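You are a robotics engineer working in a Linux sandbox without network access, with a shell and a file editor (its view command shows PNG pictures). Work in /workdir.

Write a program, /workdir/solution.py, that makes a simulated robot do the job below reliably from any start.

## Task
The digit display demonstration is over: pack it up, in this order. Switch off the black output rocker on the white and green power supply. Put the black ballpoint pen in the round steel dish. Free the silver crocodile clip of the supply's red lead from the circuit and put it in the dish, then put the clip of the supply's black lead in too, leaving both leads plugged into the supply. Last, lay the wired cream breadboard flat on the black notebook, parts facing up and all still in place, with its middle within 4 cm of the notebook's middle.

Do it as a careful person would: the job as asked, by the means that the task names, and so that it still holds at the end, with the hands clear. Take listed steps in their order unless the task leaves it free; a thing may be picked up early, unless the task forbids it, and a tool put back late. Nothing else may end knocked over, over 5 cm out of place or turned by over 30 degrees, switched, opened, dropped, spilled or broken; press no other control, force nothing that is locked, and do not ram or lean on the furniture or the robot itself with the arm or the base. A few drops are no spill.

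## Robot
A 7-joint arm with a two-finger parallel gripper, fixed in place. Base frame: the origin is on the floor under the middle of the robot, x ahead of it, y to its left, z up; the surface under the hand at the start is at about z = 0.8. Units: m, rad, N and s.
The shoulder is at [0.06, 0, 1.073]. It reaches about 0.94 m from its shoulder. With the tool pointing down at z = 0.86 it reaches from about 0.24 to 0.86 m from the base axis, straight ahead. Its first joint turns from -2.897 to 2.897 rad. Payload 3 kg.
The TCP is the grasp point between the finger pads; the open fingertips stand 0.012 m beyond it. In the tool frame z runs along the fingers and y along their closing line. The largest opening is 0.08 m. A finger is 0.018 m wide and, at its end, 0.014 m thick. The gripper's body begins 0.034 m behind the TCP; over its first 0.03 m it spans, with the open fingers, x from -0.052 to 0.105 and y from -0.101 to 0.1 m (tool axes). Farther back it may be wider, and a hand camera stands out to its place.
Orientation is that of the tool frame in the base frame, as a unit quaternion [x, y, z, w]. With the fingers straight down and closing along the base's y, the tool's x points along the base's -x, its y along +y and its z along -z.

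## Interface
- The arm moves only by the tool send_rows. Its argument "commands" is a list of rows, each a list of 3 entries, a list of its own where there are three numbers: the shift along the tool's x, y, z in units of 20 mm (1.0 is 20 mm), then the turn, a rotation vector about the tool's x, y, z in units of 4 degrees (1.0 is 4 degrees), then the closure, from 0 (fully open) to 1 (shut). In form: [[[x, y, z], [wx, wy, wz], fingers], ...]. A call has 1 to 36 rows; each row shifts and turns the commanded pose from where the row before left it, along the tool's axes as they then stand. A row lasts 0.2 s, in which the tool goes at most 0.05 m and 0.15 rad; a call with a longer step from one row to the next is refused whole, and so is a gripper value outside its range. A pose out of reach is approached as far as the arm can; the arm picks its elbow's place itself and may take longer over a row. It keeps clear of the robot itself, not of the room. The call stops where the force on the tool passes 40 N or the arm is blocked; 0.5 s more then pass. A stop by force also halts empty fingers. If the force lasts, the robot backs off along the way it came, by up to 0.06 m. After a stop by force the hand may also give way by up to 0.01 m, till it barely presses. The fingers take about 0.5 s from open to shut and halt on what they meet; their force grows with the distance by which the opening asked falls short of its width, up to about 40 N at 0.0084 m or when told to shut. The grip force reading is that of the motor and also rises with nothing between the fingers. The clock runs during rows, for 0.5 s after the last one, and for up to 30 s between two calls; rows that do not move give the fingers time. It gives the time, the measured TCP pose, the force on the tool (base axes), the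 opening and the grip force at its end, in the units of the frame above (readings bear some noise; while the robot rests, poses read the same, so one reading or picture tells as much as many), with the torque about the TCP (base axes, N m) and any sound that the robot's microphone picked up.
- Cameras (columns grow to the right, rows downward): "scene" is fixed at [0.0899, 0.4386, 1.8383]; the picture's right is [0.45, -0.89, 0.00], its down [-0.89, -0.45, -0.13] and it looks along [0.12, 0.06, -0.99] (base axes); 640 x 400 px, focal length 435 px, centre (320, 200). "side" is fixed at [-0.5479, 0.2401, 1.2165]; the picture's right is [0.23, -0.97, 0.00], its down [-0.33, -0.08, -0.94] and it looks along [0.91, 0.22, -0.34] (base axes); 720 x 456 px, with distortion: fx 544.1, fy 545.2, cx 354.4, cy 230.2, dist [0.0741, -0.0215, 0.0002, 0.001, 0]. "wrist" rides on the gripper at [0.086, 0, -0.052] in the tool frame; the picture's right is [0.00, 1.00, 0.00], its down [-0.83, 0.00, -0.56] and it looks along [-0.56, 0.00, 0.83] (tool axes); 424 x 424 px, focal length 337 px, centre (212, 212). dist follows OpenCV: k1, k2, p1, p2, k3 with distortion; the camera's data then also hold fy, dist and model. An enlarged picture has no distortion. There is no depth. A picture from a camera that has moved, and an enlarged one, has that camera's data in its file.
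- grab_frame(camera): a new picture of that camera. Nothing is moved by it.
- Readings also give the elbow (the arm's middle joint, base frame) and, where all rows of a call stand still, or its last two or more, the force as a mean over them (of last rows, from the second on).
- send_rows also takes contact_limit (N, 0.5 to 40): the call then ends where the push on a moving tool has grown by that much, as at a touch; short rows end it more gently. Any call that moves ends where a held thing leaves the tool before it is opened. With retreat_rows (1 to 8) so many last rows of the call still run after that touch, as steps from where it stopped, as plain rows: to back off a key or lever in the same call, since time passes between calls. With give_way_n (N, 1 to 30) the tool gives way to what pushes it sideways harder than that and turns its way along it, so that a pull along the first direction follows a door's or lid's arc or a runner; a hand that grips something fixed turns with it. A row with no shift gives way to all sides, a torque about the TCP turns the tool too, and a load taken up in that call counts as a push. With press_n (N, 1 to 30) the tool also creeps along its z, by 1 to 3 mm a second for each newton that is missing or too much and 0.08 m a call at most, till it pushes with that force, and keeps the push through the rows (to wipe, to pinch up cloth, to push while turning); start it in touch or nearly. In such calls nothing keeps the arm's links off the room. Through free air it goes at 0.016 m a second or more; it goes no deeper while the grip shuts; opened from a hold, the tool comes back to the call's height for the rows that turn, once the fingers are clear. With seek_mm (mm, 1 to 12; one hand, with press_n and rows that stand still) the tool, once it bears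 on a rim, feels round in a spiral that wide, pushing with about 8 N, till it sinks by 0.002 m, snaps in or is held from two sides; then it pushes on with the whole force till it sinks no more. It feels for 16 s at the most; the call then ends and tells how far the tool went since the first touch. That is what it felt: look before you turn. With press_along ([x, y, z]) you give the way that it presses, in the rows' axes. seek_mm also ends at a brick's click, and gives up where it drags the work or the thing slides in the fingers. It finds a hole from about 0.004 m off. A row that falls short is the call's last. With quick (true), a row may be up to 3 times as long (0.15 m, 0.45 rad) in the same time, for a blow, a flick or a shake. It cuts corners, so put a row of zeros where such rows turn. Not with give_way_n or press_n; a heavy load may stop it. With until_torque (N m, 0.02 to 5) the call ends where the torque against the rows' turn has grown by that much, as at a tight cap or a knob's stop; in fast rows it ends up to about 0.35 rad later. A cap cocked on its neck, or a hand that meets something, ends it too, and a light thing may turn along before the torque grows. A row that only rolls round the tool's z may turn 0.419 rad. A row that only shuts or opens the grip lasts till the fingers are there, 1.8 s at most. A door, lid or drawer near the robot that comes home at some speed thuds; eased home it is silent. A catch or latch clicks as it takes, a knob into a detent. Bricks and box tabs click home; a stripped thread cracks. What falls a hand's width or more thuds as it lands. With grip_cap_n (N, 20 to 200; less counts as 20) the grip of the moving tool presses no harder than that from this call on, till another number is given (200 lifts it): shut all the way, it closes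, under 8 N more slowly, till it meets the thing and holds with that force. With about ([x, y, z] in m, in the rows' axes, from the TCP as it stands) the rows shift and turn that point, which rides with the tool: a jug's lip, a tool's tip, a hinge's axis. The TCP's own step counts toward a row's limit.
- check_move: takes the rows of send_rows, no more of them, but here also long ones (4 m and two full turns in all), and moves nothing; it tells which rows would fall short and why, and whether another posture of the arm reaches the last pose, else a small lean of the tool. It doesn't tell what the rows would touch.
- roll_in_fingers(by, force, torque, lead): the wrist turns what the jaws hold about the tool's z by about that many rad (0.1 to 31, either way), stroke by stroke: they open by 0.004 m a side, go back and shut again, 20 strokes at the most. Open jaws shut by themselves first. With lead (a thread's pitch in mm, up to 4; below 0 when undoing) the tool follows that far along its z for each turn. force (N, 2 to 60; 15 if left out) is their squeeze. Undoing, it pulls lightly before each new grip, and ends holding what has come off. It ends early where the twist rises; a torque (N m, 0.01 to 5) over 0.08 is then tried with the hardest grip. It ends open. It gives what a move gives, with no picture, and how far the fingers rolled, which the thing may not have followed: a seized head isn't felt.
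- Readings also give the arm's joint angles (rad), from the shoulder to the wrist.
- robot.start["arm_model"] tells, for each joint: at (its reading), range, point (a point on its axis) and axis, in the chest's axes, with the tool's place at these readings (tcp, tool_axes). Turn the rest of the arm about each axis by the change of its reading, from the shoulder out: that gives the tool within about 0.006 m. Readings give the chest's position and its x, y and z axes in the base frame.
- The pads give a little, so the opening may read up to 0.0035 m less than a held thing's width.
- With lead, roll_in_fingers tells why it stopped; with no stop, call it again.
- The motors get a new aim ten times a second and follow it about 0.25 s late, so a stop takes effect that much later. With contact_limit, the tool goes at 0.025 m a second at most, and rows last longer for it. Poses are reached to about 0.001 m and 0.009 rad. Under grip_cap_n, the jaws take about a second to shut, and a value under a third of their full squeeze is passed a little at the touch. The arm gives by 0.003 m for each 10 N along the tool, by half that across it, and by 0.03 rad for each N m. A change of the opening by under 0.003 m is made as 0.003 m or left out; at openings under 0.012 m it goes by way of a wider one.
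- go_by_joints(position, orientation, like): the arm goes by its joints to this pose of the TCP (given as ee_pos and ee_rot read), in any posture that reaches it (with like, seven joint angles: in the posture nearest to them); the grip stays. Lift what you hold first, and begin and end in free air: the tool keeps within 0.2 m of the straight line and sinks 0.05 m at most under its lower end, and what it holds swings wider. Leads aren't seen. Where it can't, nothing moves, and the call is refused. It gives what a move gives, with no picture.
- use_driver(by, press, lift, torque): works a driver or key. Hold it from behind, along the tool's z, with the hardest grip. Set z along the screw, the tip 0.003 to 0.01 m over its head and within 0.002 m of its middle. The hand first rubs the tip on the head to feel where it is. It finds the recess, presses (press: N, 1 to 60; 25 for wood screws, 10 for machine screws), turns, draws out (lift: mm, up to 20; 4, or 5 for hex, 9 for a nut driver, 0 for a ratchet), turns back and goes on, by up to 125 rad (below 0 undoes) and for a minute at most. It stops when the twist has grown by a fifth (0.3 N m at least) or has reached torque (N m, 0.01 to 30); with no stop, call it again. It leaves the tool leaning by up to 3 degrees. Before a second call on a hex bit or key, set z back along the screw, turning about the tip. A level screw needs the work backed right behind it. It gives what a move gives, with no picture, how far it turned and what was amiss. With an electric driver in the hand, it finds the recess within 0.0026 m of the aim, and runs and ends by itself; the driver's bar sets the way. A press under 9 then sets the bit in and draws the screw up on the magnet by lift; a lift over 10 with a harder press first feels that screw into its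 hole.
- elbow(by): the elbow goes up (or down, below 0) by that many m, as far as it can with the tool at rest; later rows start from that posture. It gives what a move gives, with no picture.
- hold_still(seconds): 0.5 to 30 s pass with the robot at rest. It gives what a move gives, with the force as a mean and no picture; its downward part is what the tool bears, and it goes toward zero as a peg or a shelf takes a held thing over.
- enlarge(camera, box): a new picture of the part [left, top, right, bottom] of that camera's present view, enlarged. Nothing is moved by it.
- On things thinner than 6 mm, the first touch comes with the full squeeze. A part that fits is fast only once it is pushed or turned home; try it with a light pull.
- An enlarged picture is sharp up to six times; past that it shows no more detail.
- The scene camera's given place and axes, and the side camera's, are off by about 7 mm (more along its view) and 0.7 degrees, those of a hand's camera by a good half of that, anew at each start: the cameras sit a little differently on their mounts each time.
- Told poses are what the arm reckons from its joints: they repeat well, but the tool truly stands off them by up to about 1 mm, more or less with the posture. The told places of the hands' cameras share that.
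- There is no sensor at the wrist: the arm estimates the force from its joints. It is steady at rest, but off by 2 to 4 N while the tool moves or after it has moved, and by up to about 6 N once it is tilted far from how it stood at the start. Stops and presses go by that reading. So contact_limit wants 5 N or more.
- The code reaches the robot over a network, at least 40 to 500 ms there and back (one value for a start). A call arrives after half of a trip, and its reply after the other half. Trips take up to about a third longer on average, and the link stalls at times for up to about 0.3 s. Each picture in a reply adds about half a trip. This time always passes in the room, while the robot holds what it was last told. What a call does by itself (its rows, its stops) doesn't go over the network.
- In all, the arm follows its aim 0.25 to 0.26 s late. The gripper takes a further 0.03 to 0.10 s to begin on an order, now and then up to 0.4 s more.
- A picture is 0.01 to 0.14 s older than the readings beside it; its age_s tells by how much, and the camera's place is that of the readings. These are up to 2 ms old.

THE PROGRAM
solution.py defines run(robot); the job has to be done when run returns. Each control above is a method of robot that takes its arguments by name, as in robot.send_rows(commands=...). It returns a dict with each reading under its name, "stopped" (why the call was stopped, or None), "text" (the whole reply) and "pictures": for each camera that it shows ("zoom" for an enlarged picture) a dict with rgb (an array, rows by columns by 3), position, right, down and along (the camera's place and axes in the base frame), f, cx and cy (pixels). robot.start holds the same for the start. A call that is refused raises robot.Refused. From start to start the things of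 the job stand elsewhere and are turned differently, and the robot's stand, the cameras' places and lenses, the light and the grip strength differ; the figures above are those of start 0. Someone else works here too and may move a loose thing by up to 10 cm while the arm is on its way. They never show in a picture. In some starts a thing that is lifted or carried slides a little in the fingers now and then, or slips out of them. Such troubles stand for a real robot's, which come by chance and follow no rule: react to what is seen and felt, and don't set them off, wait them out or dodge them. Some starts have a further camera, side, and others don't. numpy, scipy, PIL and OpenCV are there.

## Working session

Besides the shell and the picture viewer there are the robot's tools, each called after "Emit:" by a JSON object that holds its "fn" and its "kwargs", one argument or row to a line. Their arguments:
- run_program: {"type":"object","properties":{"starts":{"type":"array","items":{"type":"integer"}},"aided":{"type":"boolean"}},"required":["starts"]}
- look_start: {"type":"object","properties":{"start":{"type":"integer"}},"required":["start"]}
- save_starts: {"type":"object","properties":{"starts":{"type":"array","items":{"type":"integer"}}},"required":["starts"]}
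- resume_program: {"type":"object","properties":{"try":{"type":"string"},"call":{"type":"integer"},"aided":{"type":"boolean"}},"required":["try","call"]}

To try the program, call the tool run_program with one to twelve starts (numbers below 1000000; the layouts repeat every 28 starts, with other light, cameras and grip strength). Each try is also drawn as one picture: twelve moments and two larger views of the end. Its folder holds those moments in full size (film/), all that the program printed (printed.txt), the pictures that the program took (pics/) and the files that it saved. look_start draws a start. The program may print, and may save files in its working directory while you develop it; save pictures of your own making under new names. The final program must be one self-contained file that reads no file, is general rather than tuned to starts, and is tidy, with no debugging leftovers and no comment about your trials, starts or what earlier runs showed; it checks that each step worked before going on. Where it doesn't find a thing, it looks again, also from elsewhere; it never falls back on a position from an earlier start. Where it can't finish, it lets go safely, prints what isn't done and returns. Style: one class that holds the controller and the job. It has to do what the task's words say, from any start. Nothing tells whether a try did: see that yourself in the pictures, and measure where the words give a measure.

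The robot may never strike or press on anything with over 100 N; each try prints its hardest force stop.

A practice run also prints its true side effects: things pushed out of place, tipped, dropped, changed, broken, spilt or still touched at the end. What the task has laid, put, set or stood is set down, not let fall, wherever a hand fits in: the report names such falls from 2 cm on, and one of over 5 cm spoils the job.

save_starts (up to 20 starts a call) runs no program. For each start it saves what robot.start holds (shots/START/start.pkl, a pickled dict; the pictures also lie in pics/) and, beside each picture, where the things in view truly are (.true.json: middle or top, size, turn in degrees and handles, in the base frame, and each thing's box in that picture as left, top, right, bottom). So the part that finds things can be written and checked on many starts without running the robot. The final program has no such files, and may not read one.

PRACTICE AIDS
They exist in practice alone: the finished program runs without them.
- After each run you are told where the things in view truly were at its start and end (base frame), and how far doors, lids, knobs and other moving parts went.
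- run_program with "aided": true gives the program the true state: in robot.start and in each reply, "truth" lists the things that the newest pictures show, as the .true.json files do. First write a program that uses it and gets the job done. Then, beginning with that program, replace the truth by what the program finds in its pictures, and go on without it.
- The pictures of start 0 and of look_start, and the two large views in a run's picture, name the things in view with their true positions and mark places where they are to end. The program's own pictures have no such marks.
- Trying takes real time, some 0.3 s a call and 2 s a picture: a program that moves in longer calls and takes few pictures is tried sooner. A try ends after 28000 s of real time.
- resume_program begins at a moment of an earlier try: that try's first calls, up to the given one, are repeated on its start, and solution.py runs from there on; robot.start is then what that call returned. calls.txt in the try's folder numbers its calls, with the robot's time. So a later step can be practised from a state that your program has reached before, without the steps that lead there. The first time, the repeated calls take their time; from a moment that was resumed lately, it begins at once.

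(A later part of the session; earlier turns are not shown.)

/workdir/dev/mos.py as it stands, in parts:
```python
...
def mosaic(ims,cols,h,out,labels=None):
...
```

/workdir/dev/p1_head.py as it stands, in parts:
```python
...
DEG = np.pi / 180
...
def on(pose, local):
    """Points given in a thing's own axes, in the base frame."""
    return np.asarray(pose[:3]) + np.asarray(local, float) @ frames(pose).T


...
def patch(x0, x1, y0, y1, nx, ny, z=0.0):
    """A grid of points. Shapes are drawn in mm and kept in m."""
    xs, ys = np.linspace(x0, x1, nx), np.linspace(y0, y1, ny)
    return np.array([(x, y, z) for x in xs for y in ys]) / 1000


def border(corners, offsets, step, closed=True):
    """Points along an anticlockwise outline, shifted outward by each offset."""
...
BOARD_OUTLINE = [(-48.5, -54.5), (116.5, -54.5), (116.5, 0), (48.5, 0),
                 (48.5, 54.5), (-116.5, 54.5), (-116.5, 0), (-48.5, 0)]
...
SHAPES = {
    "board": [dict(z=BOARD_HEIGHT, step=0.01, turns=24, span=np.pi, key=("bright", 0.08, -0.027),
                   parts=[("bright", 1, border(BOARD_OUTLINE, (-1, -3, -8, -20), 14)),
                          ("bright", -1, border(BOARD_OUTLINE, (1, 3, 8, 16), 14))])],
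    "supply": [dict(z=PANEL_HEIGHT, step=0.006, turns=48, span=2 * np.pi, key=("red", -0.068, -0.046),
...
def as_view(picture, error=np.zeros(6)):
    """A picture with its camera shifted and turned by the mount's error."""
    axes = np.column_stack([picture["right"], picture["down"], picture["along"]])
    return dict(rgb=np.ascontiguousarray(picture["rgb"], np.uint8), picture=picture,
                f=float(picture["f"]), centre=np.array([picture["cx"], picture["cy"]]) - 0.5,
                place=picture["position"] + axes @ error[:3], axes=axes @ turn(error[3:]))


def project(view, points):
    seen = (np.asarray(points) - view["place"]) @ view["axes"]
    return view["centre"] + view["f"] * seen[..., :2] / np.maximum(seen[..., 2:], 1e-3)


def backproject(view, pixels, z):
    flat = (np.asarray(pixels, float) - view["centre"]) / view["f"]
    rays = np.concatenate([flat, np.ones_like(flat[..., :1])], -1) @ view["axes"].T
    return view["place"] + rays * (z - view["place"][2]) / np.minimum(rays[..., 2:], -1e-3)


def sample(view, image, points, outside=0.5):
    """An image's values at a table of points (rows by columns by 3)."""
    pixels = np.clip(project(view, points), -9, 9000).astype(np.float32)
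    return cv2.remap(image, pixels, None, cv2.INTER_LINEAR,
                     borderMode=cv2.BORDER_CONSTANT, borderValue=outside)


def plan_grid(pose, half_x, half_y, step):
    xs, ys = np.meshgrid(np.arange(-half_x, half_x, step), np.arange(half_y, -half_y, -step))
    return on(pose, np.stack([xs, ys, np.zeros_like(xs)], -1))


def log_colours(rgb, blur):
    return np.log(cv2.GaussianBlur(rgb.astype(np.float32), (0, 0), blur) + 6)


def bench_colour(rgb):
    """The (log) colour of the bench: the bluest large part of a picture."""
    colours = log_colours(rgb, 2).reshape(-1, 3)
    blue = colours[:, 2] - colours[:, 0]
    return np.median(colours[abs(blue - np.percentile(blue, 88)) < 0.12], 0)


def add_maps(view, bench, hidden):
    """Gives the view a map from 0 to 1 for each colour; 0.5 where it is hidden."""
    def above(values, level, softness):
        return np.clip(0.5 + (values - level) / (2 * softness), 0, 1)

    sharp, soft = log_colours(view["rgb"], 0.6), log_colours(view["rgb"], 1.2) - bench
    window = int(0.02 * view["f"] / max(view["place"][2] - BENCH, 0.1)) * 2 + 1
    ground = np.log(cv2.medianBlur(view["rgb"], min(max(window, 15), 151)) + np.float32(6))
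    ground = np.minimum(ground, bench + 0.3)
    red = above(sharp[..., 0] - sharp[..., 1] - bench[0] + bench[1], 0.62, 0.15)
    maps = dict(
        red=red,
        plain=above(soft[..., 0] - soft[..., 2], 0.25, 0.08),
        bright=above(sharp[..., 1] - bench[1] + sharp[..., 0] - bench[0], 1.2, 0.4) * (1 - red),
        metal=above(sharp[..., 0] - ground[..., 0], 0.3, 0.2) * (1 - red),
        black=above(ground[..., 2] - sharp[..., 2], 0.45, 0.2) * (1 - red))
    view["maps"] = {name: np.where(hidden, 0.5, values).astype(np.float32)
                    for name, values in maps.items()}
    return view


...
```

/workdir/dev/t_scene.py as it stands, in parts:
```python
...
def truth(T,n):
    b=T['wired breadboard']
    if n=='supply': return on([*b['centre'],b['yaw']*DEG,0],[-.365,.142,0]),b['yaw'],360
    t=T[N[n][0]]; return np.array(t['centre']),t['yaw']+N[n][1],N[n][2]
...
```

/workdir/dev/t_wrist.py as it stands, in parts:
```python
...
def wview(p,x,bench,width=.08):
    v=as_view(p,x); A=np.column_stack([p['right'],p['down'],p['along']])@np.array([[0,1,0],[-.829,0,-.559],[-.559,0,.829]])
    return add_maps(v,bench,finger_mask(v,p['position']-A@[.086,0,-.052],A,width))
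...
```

```bash
cd /workdir && cat dev/cal.py && cat dev/t_scene.py && cat dev/t_wrist.py && cat dev/e2.py && cat dev/mos.py
```

```text
import pickle,glob,sys,json,time; sys.path.insert(0,'dev')
from mos import *
from base import *
from scipy.optimize import least_squares
def axes(p): return np.array([p['right'],p['down'],p['along']]).T
def corr(p,x):
    A=axes(p); q=dict(p); q['position']=p['position']+A@x[:3]; A=A@Rot.from_rotvec(x[3:]).as_matrix()
    q['right'],q['down'],q['along']=A.T; return q
def hit(p,uv,z):
    d=np.c_[(uv-[p['cx'],p['cy']])/p['f'],np.ones(len(uv))]@axes(p).T
    return p['position']+d*((z-p['position'][2])/d[:,2:])
def ortho(p,c,hx,hy,res,yaw=0):
    X,Y=np.meshgrid(np.arange(-hx,hx,res),np.arange(hy,-hy,-res))
    P=c+X[...,None]*U(yaw)+Y[...,None]*U(yaw+np.pi/2)
    return cv2.remap(p['rgb'],(proj(p,P)-.5).astype('f4'),None,cv2.INTER_CUBIC),P
def calib(pics,c,yaw):
    sift=cv2.SIFT_create(contrastThreshold=.02); F=[]
    for p in pics:
        im,P=ortho(p,c,.125,.06,.0005,yaw); k,d=sift.detectAndCompute(cv2.cvtColor(im,cv2.COLOR_RGB2GRAY),None)
        xy=np.array([q.pt for q in k]); W=P[0,0]+xy[:,:1]*(P[0,1]-P[0,0])+xy[:,1:]*(P[1,0]-P[0,0]); F.append((W,d))
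    M=[]
    for i in range(len(pics)):
        for j in range(i):
            mask=(np.linalg.norm(F[i][0][:,None]-F[j][0],axis=2)<.03).astype('u1')
            m=np.array([(a[0].queryIdx,a[0].trainIdx) for a in cv2.BFMatcher().knnMatch(F[i][1],F[j][1],2,mask) if len(a)==2 and a[0].distance<.8*a[1].distance])
            M.append((i,j,proj(pics[i],F[i][0][m[:,0]]),proj(pics[j],F[j][0][m[:,1]])))
    def gaps(x):
        Q=[corr(p,x) for p in pics]
        return np.vstack([(hit(Q[i],a,c[2])-hit(Q[j],b,c[2]))[:,:2] for i,j,a,b in M])
    x=np.zeros(6)
    for s in (.01,.004,.002,.001,.0005,.0005):
        w=1/(1+(gaps(x)**2).sum(1,keepdims=True)/s**2)
        x=least_squares(lambda x:np.r_[(gaps(x)*w).ravel()/.002,x[:3]/.004,x[3:]/.007],x).x
    e=np.linalg.norm(gaps(x),axis=1)
    return x,[len(m[2]) for m in M],(e<.0007).sum(),np.median(e)
if __name__=='__main__':
    O={k:[] for k in ('red','board','supply','pen')}
    for f in sorted(glob.glob('runs/00[67]*/data.pkl')):
        D=pickle.load(open(f,'rb')); T=D['T']; b=T['wired breadboard']; y=rad(b['yaw'])
        x,n,k,e=calib([D['cal%d'%i] for i in range(3)],at(b['centre'],.8085),y); print(f,(x*1000).round(1),n,k,round(e*1000,2))
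        np.save(f.replace('data.pkl','cal.npy'),x)
        O['red'].append(ortho(corr(D['red'],x),at(T['red lead alligator clip']['centre'],.8035),.05,.015,.000125,y+rad(76))[0])
        O['board'].append(ortho(corr(D['cal1'],x),at(b['centre'],.8085),.2,.07,.0005,y)[0])
        O['supply'].append(ortho(corr(D['supply'],x),at(T['bench power supply']['centre'],.866),.2,.09,.0005,y)[0])
        O['pen'].append(ortho(corr(D['pen'],x),at(T['ballpoint pen']['centre'],.811),.1,.015,.00025,y+rad(103))[0])
    cv2.imwrite('/tmp/m.png',np.vstack([np.mean(v,0)[:,:800] for v in O.values()])[...,::-1])
import pickle,glob,sys,json,time; sys.path.insert(0,'dev')
from p1_head import *
N={'board':('wired breadboard',0,180),'supply':None,'dish':('steel parts dish',0,1),'notebook':('notebook',90,180),'pen':('ballpoint pen',180,360),'red clip':('red lead alligator clip',90,360),'black clip':('black lead alligator clip',90,360)}
def truth(T,n):
    b=T['wired breadboard']
    if n=='supply': return on([*b['centre'],b['yaw']*DEG,0],[-.365,.142,0]),b['yaw'],360
    t=T[N[n][0]]; return np.array(t['centre']),t['yaw']+N[n][1],N[n][2]
if __name__=='__main__':
  R={n:[] for n in sys.argv[1:]}
  for d in sorted(glob.glob('shots/*'),key=lambda s:int(s[6:])):
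    s=pickle.load(open(d+'/start.pkl','rb')); T={t['name']:t for f in glob.glob(d+'/pics/*.true.json') for t in json.load(open(f))['things']}
    v=as_view(s['pictures']['scene']); add_maps(v,bench_colour(v['rgb']),arm_mask(v,np.array(s['ee_pos']),Rotation.from_quat(s['ee_rot']).as_matrix(),np.array(s['elbow'])))
    for n in R:
        t0=time.time(); F=search(n,v,SHOULDER,1.05 if n in('supply','board') else .85); P,yaw,per=truth(T,n)
        good=[f for f in F if apart(f[1],P)<.05]; bad=[f for f in F if apart(f[1],P)>=.05]
        g=good[0][0] if good else 0; b=bad[0][0] if bad else 0
        e=(good[0][1][3]/DEG-yaw+per/2)%per-per/2 if good else 0
        R[n].append((g,b,apart(good[0][1],P) if good else 0,abs(e),time.time()-t0))
        if g<b+.04 or abs(e)>8: print(d,n,'good %.2f bad %.2f dyaw %.0f'%(g,b,e))
  for n,r in R.items(): print(n,'min/5/med/95/max (good,bad,err,yaw,t)\n',np.percentile(r,[0,5,50,95,100],axis=0).T.round(3).tolist())
from t_scene import *
from mos import mosaic
def wview(p,x,bench,width=.08):
    v=as_view(p,x); A=np.column_stack([p['right'],p['down'],p['along']])@np.array([[0,1,0],[-.829,0,-.559],[-.559,0,.829]])
    return add_maps(v,bench,finger_mask(v,p['position']-A@[.086,0,-.052],A,width))
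if __name__=='__main__':
  R={}; ims=[]
  for f in sorted(glob.glob('runs/00[67]*/data.pkl')):
    D=pickle.load(open(f,'rb')); T=D['T']; x=np.load(f.replace('data.pkl','cal.npy')); bench=bench_colour(D['cal1']['rgb'])
    V={k:wview(p,x,bench) for k,p in D.items() if k not in('T','scene','scene2','leads')}
    V['leads']=as_view(D['leads']); add_maps(V['leads'],bench_colour(D['scene']['rgb']),np.zeros((400,640),bool))
    ims+=[(V[k]['maps']['plain']*255).astype('u1') for k in('dish','nb','black')]
    for n,k,r in (('board','cal0',.05),('board','cal1',.05),('supply','supply',.05),('dish','dish',.12),('notebook','nb',.12),('pen','pen',.1),('red clip','red',.1),('black clip','black',.1),('black clip','wleads',.3),('black clip','leads',.3),('red clip','leads',.3)):
        P,yaw,per=truth(T,n); t0=time.time(); F=search(n,V[k],P,r); tol=.045 if k=='leads' else .02
        ok=lambda f:apart(f[1],P)<tol and abs((f[1][3]/DEG-yaw+per/2)%per-per/2)<30
        good=[f for f in F if ok(f)]; bad=[f for f in F if not ok(f)]
        g=good[0] if good else (0,np.r_[P,yaw*DEG,0])
        e=within(np.r_[P,yaw*DEG,0],g[1][:3])*1000
        R.setdefault((n,k),[]).append('%.2f/%.2f(%.0f,%.0f,%.0f)'%(g[0],bad[0][0] if bad else 0,e[0],e[1],(g[1][3]/DEG-yaw+per/2)%per-per/2))
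  for k,r in R.items(): print(k,*r)
  mosaic(ims,9,120,'/tmp/m.png')
def run(robot):
    a=Arm(robot)
    b=a.T['wired breadboard']; y=np.radians(b['yaw']); c=np.array(b['centre']); c[2]=0
    B=lambda x,yy,z: c+Rot.from_rotvec([0,0,y]).apply([x,yy,z])
    def zoom(cam,P,h):
        u=proj(robot.start['pictures'][cam],P); return a.note(robot.enlarge(camera=cam,box=[int(u[0]-h),int(u[1]-h),int(u[0]+h),int(u[1]+h)]))
    H=y+np.pi/2
    d=np.array(a.T['steel parts dish']['centre'])
    zoom('side',d,40); zoom('scene',d,40)
    a.go([([d[0],d[1],.95],tool_rot(H))]); a.grab()
    sd=robot.start['pictures']['side']
    P=B(0.05,-.3,.95); v=P-sd['position']; hd=np.arctan2(v[1],v[0]); print(sd['position'],hd)
    a.go([(P,tool_rot(hd-np.pi/2))]); a.fingers(0,4); zoom('side',P,30); a.grab()
    a.go([(P,tool_rot(hd-np.pi))]); zoom('side',P,30); a.fingers(0.03,4); zoom('side',P,30); a.grab(); a.fingers(0,4)
    R=tool_rot(H,-.26)
    S=B(-.295,.096-.006,.875)
    tip=R@np.array([0.004,0,0.012])
    a.go([(B(-.3,-.1,.97),R),(S-tip+[0,0,.03],R)]); a.grab(); a.grab('side')
    a.go([(S-tip+[0,0,.005],R)]); a.grab(); zoom('side',S,30)
    s=a.go([(S-tip+[0,0,-.006],R)],step=.002,contact_limit=6); print(s['text'],s.keys()); zoom('side',S,30); a.show('supply output switch')
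    s=a.go([(S-tip+[0,0,-.008],R)],step=.002,contact_limit=6); print(s['text']); zoom('side',S,30); a.show('supply output switch')
    a.go([(S-tip+[0,0,.03],R)]); a.grab(); a.show('supply output switch')
    a.go([a.view_pose(B(-.33,.12,.87),H,.22,-.1)]); a.grab()
import sys,cv2,numpy as np
def mosaic(ims,cols,h,out,labels=None):
    ims=[cv2.resize(i,(int(i.shape[1]*h/i.shape[0]),h),interpolation=cv2.INTER_CUBIC if h>i.shape[0] else cv2.INTER_AREA) for i in ims]
    w=max(i.shape[1] for i in ims); rows=-(-len(ims)//cols)
    M=np.zeros((rows*h,cols*w,3),np.uint8)
    for k,i in enumerate(ims):
        if i.ndim==2: i=cv2.cvtColor(i,cv2.COLOR_GRAY2BGR)
        i=np.ascontiguousarray(i)
        if labels: cv2.putText(i,str(labels[k]),(3,13),0,.45,(0,255,255),1)
        M[k//cols*h:k//cols*h+h,k%cols*w:k%cols*w+i.shape[1]]=i
    cv2.imwrite(out,M)
if __name__=='__main__':
    fs=sys.argv[3:]
    mosaic([cv2.imread(f) for f in fs],int(sys.argv[1]),int(sys.argv[2]),'/tmp/m.png',[f.replace('runs/','').replace('pics/','').replace('_start','s')[-24:-4] for f in fs])
```

View /workdir/start0/pics/000_scene.png

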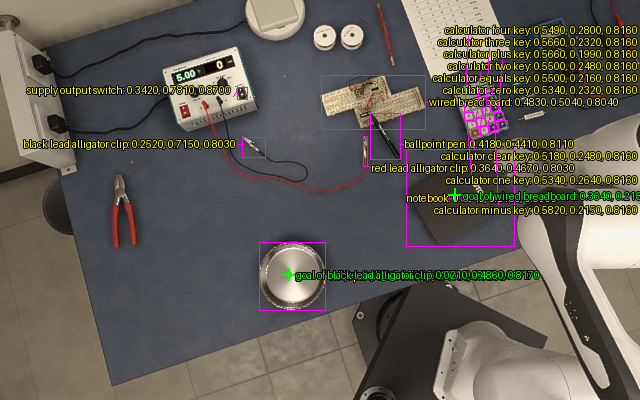

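```bash
cd /workdir && cat > dev/v3.py <<'E'
from t_scene import *
from mos import mosaic
ims=[];L=[]
for f in sorted(glob.glob('runs/00[67]*/data.pkl'))[:3]:
    D=pickle.load(open(f,'rb'))
    for k in ('cal1','pen','red','nb','dish','wleads','black','supply'):
        ims.append(D[k]['rgb'][...,::-1].copy()); L.append(k)
mosaic(ims,8,230,'/tmp/m.png',L)
E
python3 dev/v3.py
```

```text
(no output)
```

View /tmp/m.png

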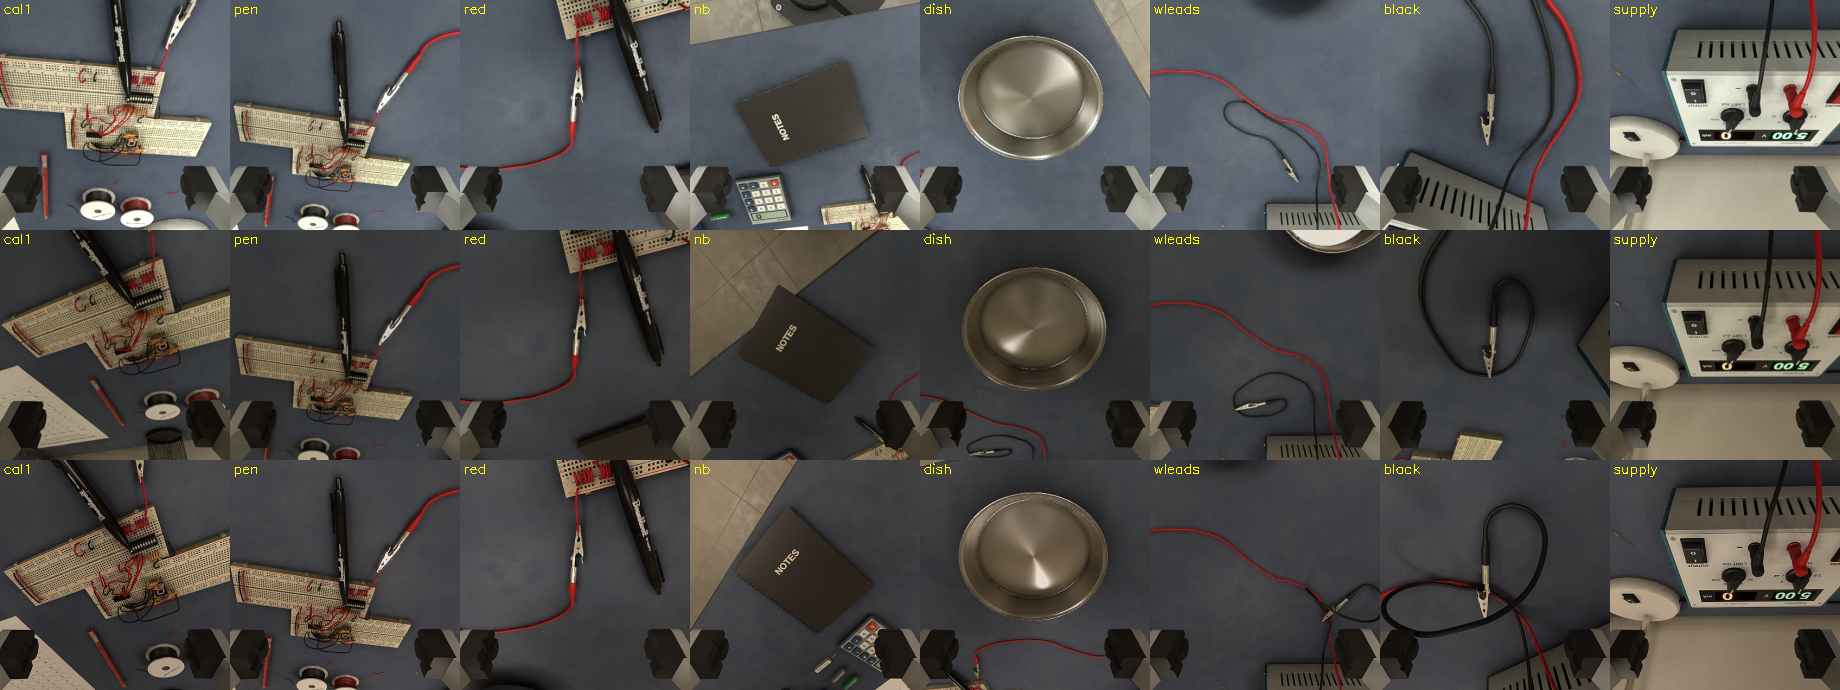

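```bash
cd /workdir && cat > dev/v4.py <<'E'
from t_scene import *
rows=[]
for d in sorted(glob.glob('shots/*'),key=lambda s:int(s[6:])):
    s=pickle.load(open(d+'/start.pkl','rb')); T={t['name']:t for f in glob.glob(d+'/pics/*.true.json') for t in json.load(open(f))['things']}
    v=as_view(s['pictures']['scene']); b=bench_colour(v['rgb']); L=log_colours(v['rgb'],1.2)-b
    def med(n,pts):
        P,yaw,_=truth(T,n); return np.median(sample(v,L,on([*P,yaw*DEG,0],pts)[None])[0],0)
    nb=med('notebook',patch(-60,60,-40,40,9,9)); bo=med('board',patch(20,100,-35,-15,9,9)); di=med('dish',patch(-40,40,-40,40,9,9))
    rb=(L[...,0]-L[...,2]).ravel()
    rows.append([int(d[6:]),*np.exp(b)-6,nb[0]-nb[2],bo[0]-bo[2],di[0]-di[2],*np.percentile(rb,[20,40,60,80]),nb[1],bo[1],di[1]])
np.set_printoptions(precision=2,suppress=True,linewidth=200)
R=np.array(rows); print(R[::3]); print(np.percentile(R,[0,10,50,90,100],axis=0)[:,1:])
E
python3 dev/v4.py
```

```text
[[     0.       71.59     74.16     79.67      0.32      0.44      0.27     -0.        0.03      0.26      0.34     -0.31      0.7       0.7 ]
 [     3.       63.16     66.98     74.35      0.32      0.45      0.33      0.01      0.27      0.35      0.39     -0.19      0.71      0.48]
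 [     6.       76.56     79.84     86.55      0.31      0.44      0.31     -0.01      0.01      0.2       0.32     -0.3       0.7       0.5 ]
 [     9.       64.67     68.24     75.08      0.29      0.45      0.13      0.01      0.26      0.34      0.39     -0.01      0.65      1.25]
 [    12.       88.46     91.25     99.07      0.32      0.43      0.35      0.        0.04      0.26      0.35     -0.32      0.7       0.25]
 [    15.       73.63     78.       83.97      0.29      0.45      0.28      0.        0.11      0.29      0.4       0.05      0.62      0.67]
 [    18.       74.31     74.01     80.32      0.29      0.43      0.25     -0.01      0.01      0.24      0.34     -0.02      0.75      0.86]
 [    21.       60.64     62.29     67.37      0.29      0.45      0.29      0.        0.25      0.31      0.37      0.01      0.7       0.73]
 [    24.       69.21     73.08     78.34      0.36      0.44      0.38     -0.        0.05      0.28      0.36     -0.38      0.68      0.29]
 [    27.       68.1      67.95     72.05      0.31      0.44      0.29     -0.        0.08      0.29      0.37     -0.15      0.68      0.75]
 [    30.       69.33     71.62     77.89      0.28      0.43      0.1       0.        0.1       0.33      0.38      0.01      0.68      1.16]
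 [    33.       84.07     89.19     95.84      0.25      0.41      0.13     -0.01      0.01      0.17      0.32      0.07      0.54      1.01]
 [    36.       65.74     67.6      71.09      0.31      0.44      0.34      0.        0.22      0.3       0.37     -0.14      0.7       0.43]
 [    39.       64.69     70.56     77.3       0.35      0.45      0.38      0.        0.24      0.28      0.36     -0.38      0.7       0.28]
 [    42.       73.57     72.8      77.36      0.3       0.43      0.25      0.01      0.24      0.33      0.36     -0.07      0.71      0.84]
 [    45.       59.14     61.37     63.49      0.32      0.45      0.31      0.        0.23      0.32      0.37     -0.28      0.78      0.51]
 [    48.       66.16     72.84     79.95      0.31      0.45      0.31     -0.01      0.01      0.27      0.37     -0.19      0.73      0.6 ]
 [    51.       61.15     60.96     62.43      0.32      0.45      0.34      0.        0.23      0.31      0.37     -0.22      0.76      0.36]
 [    54.       73.85     87.26    101.33      0.28      0.46      0.27      0.01      0.24      0.33      0.38     -0.07      0.66      0.9 ]
 [500002.       71.65     73.82     79.21      0.31      0.43      0.27     -0.        0.02      0.28      0.36     -0.17      0.71      0.6 ]]
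[[ 53.66  57.9   62.     0.23   0.41   0.04  -0.01   0.     0.03   0.27  -0.38   0.54   0.25]
 [ 61.1   64.21  68.7    0.25   0.42   0.18  -0.01   0.01   0.24   0.34  -0.3    0.63   0.36]
 [ 68.96  73.06  78.75   0.29   0.44   0.27   0.     0.16   0.29   0.36  -0.03   0.69   0.74]
 [ 82.14  86.56  95.96   0.32   0.46   0.35   0.01   0.25   0.33   0.38   0.17   0.75   1.09]
 [ 89.11  92.05 101.33   0.36   0.48   0.38   0.01   0.27   0.35   0.4    0.2    0.79   1.25]]
```

```bash
cd /workdir && cat > dev/v5.py <<'E'
from t_wrist import *
rows=[]
for f in sorted(glob.glob('runs/00[67]*/data.pkl')):
    D=pickle.load(open(f,'rb')); T=D['T']; x=np.load(f.replace('data.pkl','cal.npy')); b=bench_colour(D['cal1']['rgb'])
    def med(k,n,pts):
        v=as_view(D[k],x); L=log_colours(v['rgb'],1.2)-bench_colour(v['rgb'])
        P,yaw,_=truth(T,n); return np.median(sample(v,L,on([*P,yaw*DEG,0],pts)[None])[0],0)
    nb=med('nb','notebook',patch(-60,60,-40,40,9,9)); bo=med('cal1','board',patch(20,100,-35,-15,9,9)); di=med('dish','dish',patch(-40,40,-40,40,9,9))
    rb=lambda k:(lambda c:c[0]-c[2])(bench_colour(D[k]['rgb']))
    rows.append([*np.exp(b)-6,nb[0]-nb[2],bo[0]-bo[2],di[0]-di[2],nb[1],bo[1],di[1],*[rb(k) for k in('cal0','cal1','pen','red','nb','dish','black','supply')]])
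np.set_printoptions(precision=2,suppress=True,linewidth=200)
print(np.array(rows))
E
python3 dev/v5.py
```

```text
[[ 83.71  91.15 100.04   0.33   0.41   0.4   -0.46   0.65   0.2   -0.17  -0.17  -0.17  -0.15  -0.15  -0.17  -0.17  -0.17]
 [ 50.11  51.31  52.16   0.38   0.45   0.42  -0.44   0.71   0.4   -0.03  -0.04  -0.05  -0.03  -0.05  -0.04  -0.02  -0.07]
 [ 53.78  53.34  55.83   0.36   0.43   0.4   -0.41   0.68   0.4   -0.01  -0.03  -0.04  -0.02  -0.03  -0.04  -0.03  -0.04]
 [ 76.85  80.24  83.57   0.35   0.41   0.4   -0.39   0.71   0.41  -0.06  -0.08  -0.09  -0.07  -0.07  -0.09  -0.09  -0.11]
 [ 75.55  73.6   76.43   0.36   0.4    0.39  -0.37   0.73   0.42   0.    -0.01  -0.03  -0.    -0.02  -0.02  -0.03  -0.06]
 [ 72.11  73.83  76.95   0.36   0.43   0.41  -0.44   0.76   0.43  -0.04  -0.06  -0.06  -0.04  -0.06  -0.07  -0.07  -0.07]
 [ 61.02  58.47  59.72   0.33   0.43   0.39  -0.29   0.73   0.33   0.02   0.02   0.02   0.03   0.     0.01   0.02   0.04]
 [ 70.17  73.15  76.8    0.35   0.43   0.4   -0.36   0.74   0.43  -0.07  -0.08  -0.09  -0.07  -0.08  -0.1   -0.08  -0.08]
 [ 65.7   68.97  73.89   0.35   0.44   0.39  -0.34   0.7    0.43  -0.09  -0.11  -0.11  -0.09  -0.11  -0.11  -0.11  -0.11]
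 [ 70.05  76.01  83.84   0.33   0.43   0.39  -0.33   0.69   0.4   -0.16  -0.17  -0.16  -0.15  -0.17  -0.17  -0.16  -0.17]]
```

```bash
cd /workdir && python3 - <<'E'
s=open('dev/p1_head.py').read()
s=s.replace('''    maps = dict(
        red=red,
        plain=above(soft[..., 0] - soft[..., 2], 0.25, 0.08),
        bright=above(sharp[..., 1] - bench[1] + sharp[..., 0] - bench[0], 1.2, 0.4) * (1 - red),
''','''    warm = above(soft[..., 0] - soft[..., 2], 0.15, 0.07)
    maps = dict(
        red=red,
        plain=np.maximum(warm, above(soft[..., 1], 0.6, 0.15)),
        cream=above(soft[..., 0], 0.42, 0.2) * warm,
        bright=above(sharp[..., 1] - bench[1], 0.45, 0.2) * (1 - red),
''')
s=s.replace('''key=("bright", 0.08, -0.027),
                   parts=[("bright", 1, border(BOARD_OUTLINE, (-1, -3, -8, -20), 14)),
                          ("bright", -1,''','''key=("cream", 0.08, -0.027),
                   parts=[("cream", 1, border(BOARD_OUTLINE, (-1, -3, -8, -20), 14)),
                          ("cream", -1,''')
s=s.replace("< 0.12], 0)","< 0.08], 0)")
open('dev/p1_head.py','w').write(s)
E
python3 dev/t_scene.py board supply dish notebook | tail -40; python3 dev/t_wrist.py | head -5
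```

```text
shots/9 supply good 0.50 bad 0.53 dyaw 69
shots/11 supply good 0.57 bad 0.57 dyaw -156
shots/30 supply good 0.00 bad 0.53 dyaw 0
shots/33 notebook good 0.00 bad 0.73 dyaw 0
shots/39 supply good 0.56 bad 0.57 dyaw 26
shots/39 dish good 0.77 bad 0.76 dyaw 0
shots/46 supply good 0.55 bad 0.53 dyaw 51
board min/5/med/95/max (good,bad,err,yaw,t)
 [[0.79, 0.818, 0.857, 0.885, 0.894], [0.62, 0.644, 0.661, 0.687, 0.697], [0.001, 0.003, 0.009, 0.023, 0.026], [0.0, 0.0, 0.45, 1.14, 1.875], [0.08, 0.125, 0.209, 0.354, 0.395]]
supply min/5/med/95/max (good,bad,err,yaw,t)
 [[0.0, 0.559, 0.853, 0.935, 0.944], [0.0, 0.0, 0.555, 0.592, 0.597], [0.0, 0.002, 0.01, 0.03, 0.047], [0.0, 0.0, 0.225, 27.064, 156.075], [0.042, 0.046, 0.062, 0.075, 0.085]]
dish min/5/med/95/max (good,bad,err,yaw,t)
 [[0.686, 0.715, 0.754, 0.817, 0.823], [0.634, 0.641, 0.655, 0.676, 0.758], [0.001, 0.002, 0.012, 0.023, 0.029], [0.0, 0.0, 0.0, 0.0, 0.0], [0.027, 0.038, 0.052, 0.084, 0.092]]
notebook min/5/med/95/max (good,bad,err,yaw,t)
 [[0.0, 0.889, 0.932, 0.97, 0.978], [0.0, 0.0, 0.75, 0.792, 0.803], [0.0, 0.002, 0.011, 0.024, 0.031], [0.0, 0.0, 0.4, 1.1, 1.2], [0.088, 0.124, 0.198, 0.345, 0.375]]
('board', 'cal0') 0.78/0.60(1,0,0) 0.81/0.60(2,-1,0) 0.77/0.61(2,-2,0) 0.80/0.62(-0,-2,-0) 0.78/0.62(5,0,0) 0.81/0.61(-0,-0,0) 0.76/0.61(5,-1,0) 0.74/0.61(1,2,-2) 0.80/0.61(0,-1,0) 0.78/0.71(2,1,-1)
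('board', 'cal1') 0.86/0.58(1,-0,0) 0.82/0.68(1,-2,0) 0.80/0.60(3,-2,-0) 0.85/0.68(-0,-3,-0) 0.79/0.60(5,-2,1) 0.84/0.62(-0,-1,1) 0.79/0.66(5,-1,-0) 0.77/0.62(4,-6,-0) 0.83/0.58(0,-2,0) 0.82/0.61(2,0,-0)
('supply', 'supply') 0.87/0.64(2,-1,0) 0.85/0.65(2,-0,0) 0.83/0.67(-0,3,1) 0.87/0.65(1,-3,0) 0.00/0.65(0,0,0) 0.80/0.59(-2,-3,1) 0.80/0.65(2,4,0) 0.00/0.64(0,0,0) 0.00/0.67(0,0,0) 0.84/0.66(2,1,0)
('dish', 'dish') 0.92/0.00(0,-1,0) 0.86/0.00(-2,2,0) 0.78/0.00(-3,2,0) 0.92/0.60(-2,-1,0) 0.75/0.59(6,3,0) 0.93/0.59(-0,-1,0) 0.75/0.64(6,3,0) 0.71/0.00(-6,4,0) 0.86/0.00(-3,-2,0) 0.82/0.61(3,-1,0)
('notebook', 'nb') 0.98/0.79(1,-3,0) 0.93/0.80(1,-3,0) 0.98/0.80(1,-5,0) 0.98/0.00(-1,-4,1) 0.94/0.79(1,-3,1) 0.93/0.79(0,-8,-0) 0.93/0.80(3,-3,0) 0.98/0.80(0,-3,0) 0.94/0.78(1,1,-1) 0.97/0.76(-0,-2,0)
```

```bash
cd /workdir && cat > dev/v6.py <<'E'
from t_wrist import *
ims=[]
for f in sorted(glob.glob('runs/00[67]*/data.pkl')):
    D=pickle.load(open(f,'rb')); T=D['T']; x=np.load(f.replace('data.pkl','cal.npy')); b=bench_colour(D['cal1']['rgb'])
    print(f,T['steel parts dish']['size'],T['steel parts dish']['centre'][2],T['wired breadboard']['size'],(x*1000).round(1),D['dish']['f'])
    v=wview(D['dish'],x,b); P=T['steel parts dish']['centre']
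    g=plan_grid([*P[:2],.842,0,0],.1,.1,.001); im=sample(v,v['rgb'],g); cv2.circle(im,(100,100),74,(255,0,0),1); ims.append(im[...,::-1]); 
    v=wview(D['cal1'],x,b); P,yaw,_=truth(T,'board'); g=plan_grid([*P[:2],.8085,yaw*DEG,0],.13,.13,.001); im=sample(v,v['rgb'],g); cv2.polylines(im,[(np.array(BOARD_OUTLINE)*[1,-1]+130).astype('i4')],True,(255,0,0)); ims.append(im[...,::-1])
mosaic(ims,6,260,'/tmp/m.png')
E
python3 dev/v6.py
```

```text
runs/006_start56/data.pkl [0.15, 0.146, 0.042] 0.821 [0.233, 0.109, 0.008] [ 2.3  1.9  0.  -0.4  0.8 -0.3] 336.7
runs/006_start71/data.pkl [0.15, 0.146, 0.042] 0.821 [0.233, 0.109, 0.008] [-0.9 -0.7  0.2  2.8  2.1  1.8] 336.7
runs/007_start58/data.pkl [0.15, 0.146, 0.042] 0.821 [0.233, 0.109, 0.008] [ 1.6  2.4  0.5 -2.   1.5  0.9] 336.7
runs/007_start60/data.pkl [0.15, 0.146, 0.042] 0.821 [0.233, 0.109, 0.008] [-1.5  1.2  0.2  4.2  0.8  1.2] 336.7
runs/007_start61/data.pkl [0.15, 0.146, 0.042] 0.821 [0.233, 0.109, 0.008] [-1.2 -0.5 -0.4 -0.1  1.1  0.5] 336.7
runs/007_start66/data.pkl [0.15, 0.146, 0.042] 0.821 [0.233, 0.109, 0.008] [ 0.3 -0.9  0.1 -3.6 -3.  -2.1] 336.7
runs/007_start67/data.pkl [0.15, 0.146, 0.042] 0.821 [0.233, 0.109, 0.008] [4.8 3.4 1.1 3.9 3.  0.5] 336.7
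runs/007_start70/data.pkl [0.15, 0.146, 0.042] 0.821 [0.233, 0.109, 0.008] [-2.2  2.7  0.6 -1.6 -1.2 -0.1] 336.7
runs/007_start72/data.pkl [0.15, 0.146, 0.042] 0.821 [0.233, 0.109, 0.008] [-3.1 -1.2  0.   0.2  1.7  2.3] 336.7
runs/007_start75/data.pkl [0.15, 0.146, 0.042] 0.821 [0.233, 0.109, 0.008] [ 3.1 -3.5 -0.4 -2.  -0.2 -1.2] 336.7
```

View /tmp/m.png

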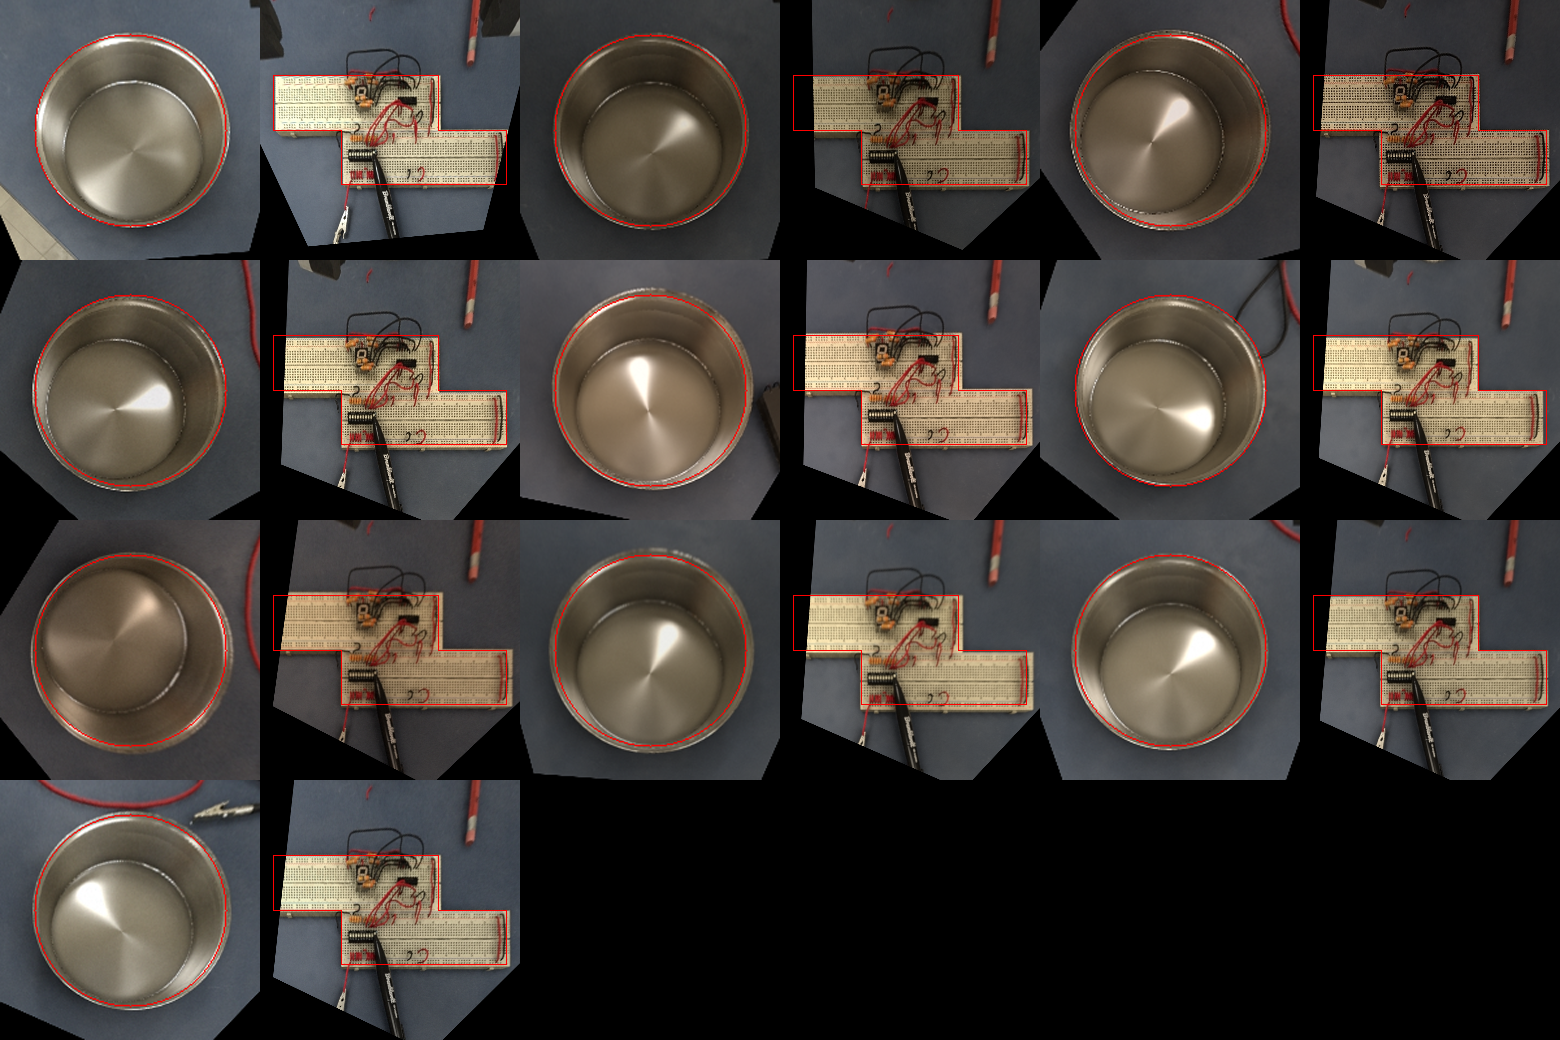

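```bash
cd /workdir && cat >> dev/p1_head.py <<'E'


def mount_error(pictures, board):
    """The hand camera's shift and turn on its mount, from several pictures of the board.

    It is the error at which the marks on the board fall on the same places in all of them.
    """
    height, sift = board[2], cv2.SIFT_create(contrastThreshold=0.015)
    grid = plan_grid(board, 0.125, 0.06, 0.0005)

    def marks(view):
        plan = sample(view, cv2.cvtColor(view["rgb"], cv2.COLOR_RGB2GRAY), grid, 0)
        spots = {(*spot.pt, spot.size, spot.octave) for spot in sift.detect(plan)}
        spots = [cv2.KeyPoint(x, y, size, 0, 0, octave) for x, y, size, octave in sorted(spots)]
        spots, looks = sift.compute(plan, spots)
        cells = np.array([spot.pt for spot in spots]).reshape(-1, 2)
        return grid[0, 0] + cells @ [grid[0, 1] - grid[0, 0], grid[1, 0] - grid[0, 0]], looks

    def gaps(error):
        views = [as_view(picture, error) for picture in pictures]
        return np.vstack([backproject(views[i], a, height) - backproject(views[j], b, height)
                          for i, j, a, b in pairs])[:, :2]

    error = np.zeros(6)
    for reach, spreads in ((0.025, (0.01, 0.004, 0.002, 0.001)), (0.004, (0.001, 0.0005, 0.0005))):
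        views, pairs = [as_view(picture, error) for picture in pictures], []
        seen = [marks(view) for view in views]
        for i, j in itertools.combinations(range(len(views)), 2):
            if min(len(seen[i][0]), len(seen[j][0])) < 10:
                continue
            near = np.linalg.norm(seen[i][0][:, None] - seen[j][0], axis=2) < reach
            best = cv2.BFMatcher().knnMatch(seen[i][1], seen[j][1], 2, near.astype(np.uint8))
            best = [m[0] for m in best if len(m) == 2 and m[0].distance < 0.75 * m[1].distance]
            pairs.append((i, j, project(views[i], seen[i][0][[m.queryIdx for m in best]]),
                          project(views[j], seen[j][0][[m.trainIdx for m in best]])))
        if sum(len(pair[2]) for pair in pairs) < 20:
            return None
        for spread in spreads:
            trust = 1 / (1 + (gaps(error) ** 2).sum(1, keepdims=True) / spread ** 2)
            error = least_squares(lambda e: np.r_[(gaps(e) * trust).ravel() / 0.002,
                                                  e / MOUNT_TOLERANCE], error).x
    return error if (np.linalg.norm(gaps(error), axis=1) < 0.0007).sum() > 20 else None
E
sed -i 's/^FINGERTIP = .*/&\nMOUNT_TOLERANCE = np.array([0.004, 0.004, 0.008, 0.007, 0.007, 0.007])/' dev/p1_head.py
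cat > dev/t_cal.py <<'E'
from t_wrist import *
for f in sorted(glob.glob('runs/00[67]*/data.pkl')):
    D=pickle.load(open(f,'rb')); T=D['T']; P,yaw,_=truth(T,'board'); t0=time.time()
    b=np.array([*P[:2],.8085,yaw*DEG,0])
    x=mount_error([D[k] for k in('cal0','cal1','cal2','pen','red')],b); t1=time.time()-t0
    x2=mount_error([D[k] for k in('cal0','cal2','pen')],b)
    print(f,(x*1000).round(1),(x2*1000).round(1),round(t1,1)); np.save(f.replace('data.pkl','cal.npy'),x)
E
python3 dev/t_cal.py; python3 dev/t_wrist.py
```

```text
runs/006_start56/data.pkl [ 3.1  1.7 -0.1 -2.3 -4.4  6.2] [ 3.2  1.8  0.2 -1.9 -5.4  9.3] 2.8
runs/006_start71/data.pkl [-0.5 -0.4  0.8  4.9 -0.8  7. ] [-0.3 -0.1  1.5  6.  -1.3  5.5] 2.6
runs/007_start58/data.pkl [ 2.2  1.9  5.8 -1.  -1.7  4.2] [ 2.1  1.6  5.7 -2.4 -1.3  1.8] 2.2
runs/007_start60/data.pkl [-1.5  1.5 -0.4  5.1  1.2 -0.3] [-1.5  1.  -0.1  3.   1.5 -2.9] 2.5
runs/007_start61/data.pkl [-0.7 -1.7  4.5 -3.4 -2.7  8.5] [-0.6 -1.2  4.8 -1.1 -3.   7.7] 2.9
runs/007_start66/data.pkl [ 0.8 -0.9 -6.2 -7.2 -5.5 -1.8] [ 0.6 -0.5 -6.7 -5.5 -4.7 -2.3] 2.5
runs/007_start67/data.pkl [4.7 3.2 7.1 6.7 2.4 0.3] [ 4.7  2.7  8.   4.5  2.2 -0.9] 2.3
runs/007_start70/data.pkl [-1.9  2.2  8.6  0.6 -1.2 -2.4] [-2.1  1.8  7.2 -1.8 -0.6 -2.6] 2.0
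runs/007_start72/data.pkl [-3.2 -1.8  1.5 -1.9  1.9  5.2] [-3.1 -1.9  1.  -2.4  1.5  5.6] 2.4
runs/007_start75/data.pkl [ 3.1 -4.   3.4 -2.9 -0.  -2.3] [ 2.9 -3.9  3.  -2.3  1.  -1.2] 2.8
('board', 'cal0') 0.78/0.60(2,0,-0) 0.81/0.63(1,-1,-0) 0.81/0.58(-1,-0,-0) 0.79/0.60(-0,-2,-0) 0.82/0.60(3,-0,-0) 0.81/0.62(1,0,-0) 0.81/0.61(2,-0,0) 0.80/0.60(2,-2,0) 0.82/0.61(0,-1,-0) 0.81/0.58(1,-1,0)
('board', 'cal1') 0.85/0.60(1,-0,0) 0.83/0.58(1,-1,-0) 0.85/0.60(-1,-1,0) 0.85/0.68(-0,-3,-0) 0.83/0.60(2,-0,-1) 0.86/0.61(0,0,-1) 0.85/0.60(1,-0,-0) 0.85/0.60(1,-4,-0) 0.85/0.60(-1,-2,-0) 0.86/0.68(1,-1,0)
('supply', 'supply') 0.87/0.64(2,1,-0) 0.86/0.66(2,-1,-0) 0.86/0.66(-0,-1,0) 0.87/0.65(1,-3,0) 0.00/0.66(0,0,0) 0.88/0.66(1,0,-0) 0.86/0.65(2,1,-0) 0.00/0.66(0,0,0) 0.00/0.66(0,0,0) 0.87/0.66(2,-1,0)
('dish', 'dish') 0.92/0.00(0,-1,0) 0.88/0.00(0,0,0) 0.91/0.00(1,-0,0) 0.91/0.60(-2,-1,0) 0.86/0.00(-0,-1,0) 0.90/0.00(1,-2,0) 0.90/0.00(0,-0,0) 0.88/0.00(1,2,0) 0.90/0.00(-1,0,0) 0.90/0.00(1,0,0)
('notebook', 'nb') 0.98/0.79(2,-3,-0) 0.93/0.79(2,-3,-0) 0.97/0.78(2,-4,0) 0.98/0.00(-1,-4,1) 0.94/0.79(2,-2,-0) 0.96/0.79(-1,-4,-1) 0.91/0.74(-0,-2,0) 0.97/0.78(-3,-0,0) 0.93/0.78(1,1,-1) 0.96/0.77(-1,-2,0)
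('pen', 'pen') 0.85/0.79(7,-1,-1) 0.88/0.87(4,-0,1) 0.89/0.86(4,1,1) 0.89/0.86(1,0,1) 0.87/0.87(5,-1,1) 0.88/0.87(9,-0,1) 0.88/0.80(7,-1,1) 0.86/0.79(4,-0,1) 0.88/0.87(4,1,1) 0.88/0.78(7,-0,1)
('red clip', 'red') 0.99/0.75(2,-1,-1) 0.99/0.74(0,-0,-2) 0.98/0.74(-1,2,-2) 0.98/0.76(-2,-0,-1) 0.99/0.74(1,-1,-2) 1.00/0.75(2,1,-2) 1.00/0.76(1,-0,-2) 1.00/0.74(-2,-1,-1) 0.99/0.74(-1,1,-2) 0.95/0.73(0,-1,-1)
('black clip', 'black') 0.98/0.62(3,-1,-0) 0.99/0.70(5,-1,0) 0.95/0.80(7,-0,1) 0.92/0.65(-1,-2,-0) 1.00/0.70(-3,1,-1) 0.97/0.51(6,1,-0) 1.00/0.76(0,2,-2) 1.00/0.67(0,2,-1) 1.00/0.73(6,2,-0) 0.99/0.76(0,2,-0)
('black clip', 'wleads') 0.93/0.59(4,-2,-1) 0.95/0.73(4,0,4) 0.90/0.58(-6,8,6) 0.92/0.69(1,-0,-1) 0.98/0.60(-2,-0,-2) 0.89/0.73(6,2,2) 0.97/0.75(2,2,3) 0.91/0.60(3,2,-4) 0.91/0.73(3,-1,-1) 0.00/0.66(0,0,0)
('black clip', 'leads') 0.92/0.73(-2,-4,2) 0.98/0.76(-3,4,2) 0.92/0.73(-4,-4,1) 0.90/0.72(-6,9,-0) 0.98/0.76(14,1,0) 0.90/0.74(5,8,0) 0.97/0.77(-6,6,-1) 0.96/0.71(1,9,-2) 0.93/0.77(-0,12,-1) 0.95/0.77(-10,-15,2)
('red clip', 'leads') 0.97/0.73(6,-8,0) 0.97/0.75(5,5,0) 0.98/0.73(-3,-7,0) 0.98/0.73(10,5,0) 0.96/0.70(-8,8,-1) 0.97/0.71(8,7,0) 0.96/0.74(13,-0,1) 0.98/0.73(-1,-10,-0) 0.97/0.72(-5,9,-0) 0.95/0.76(21,-3,-0)
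```

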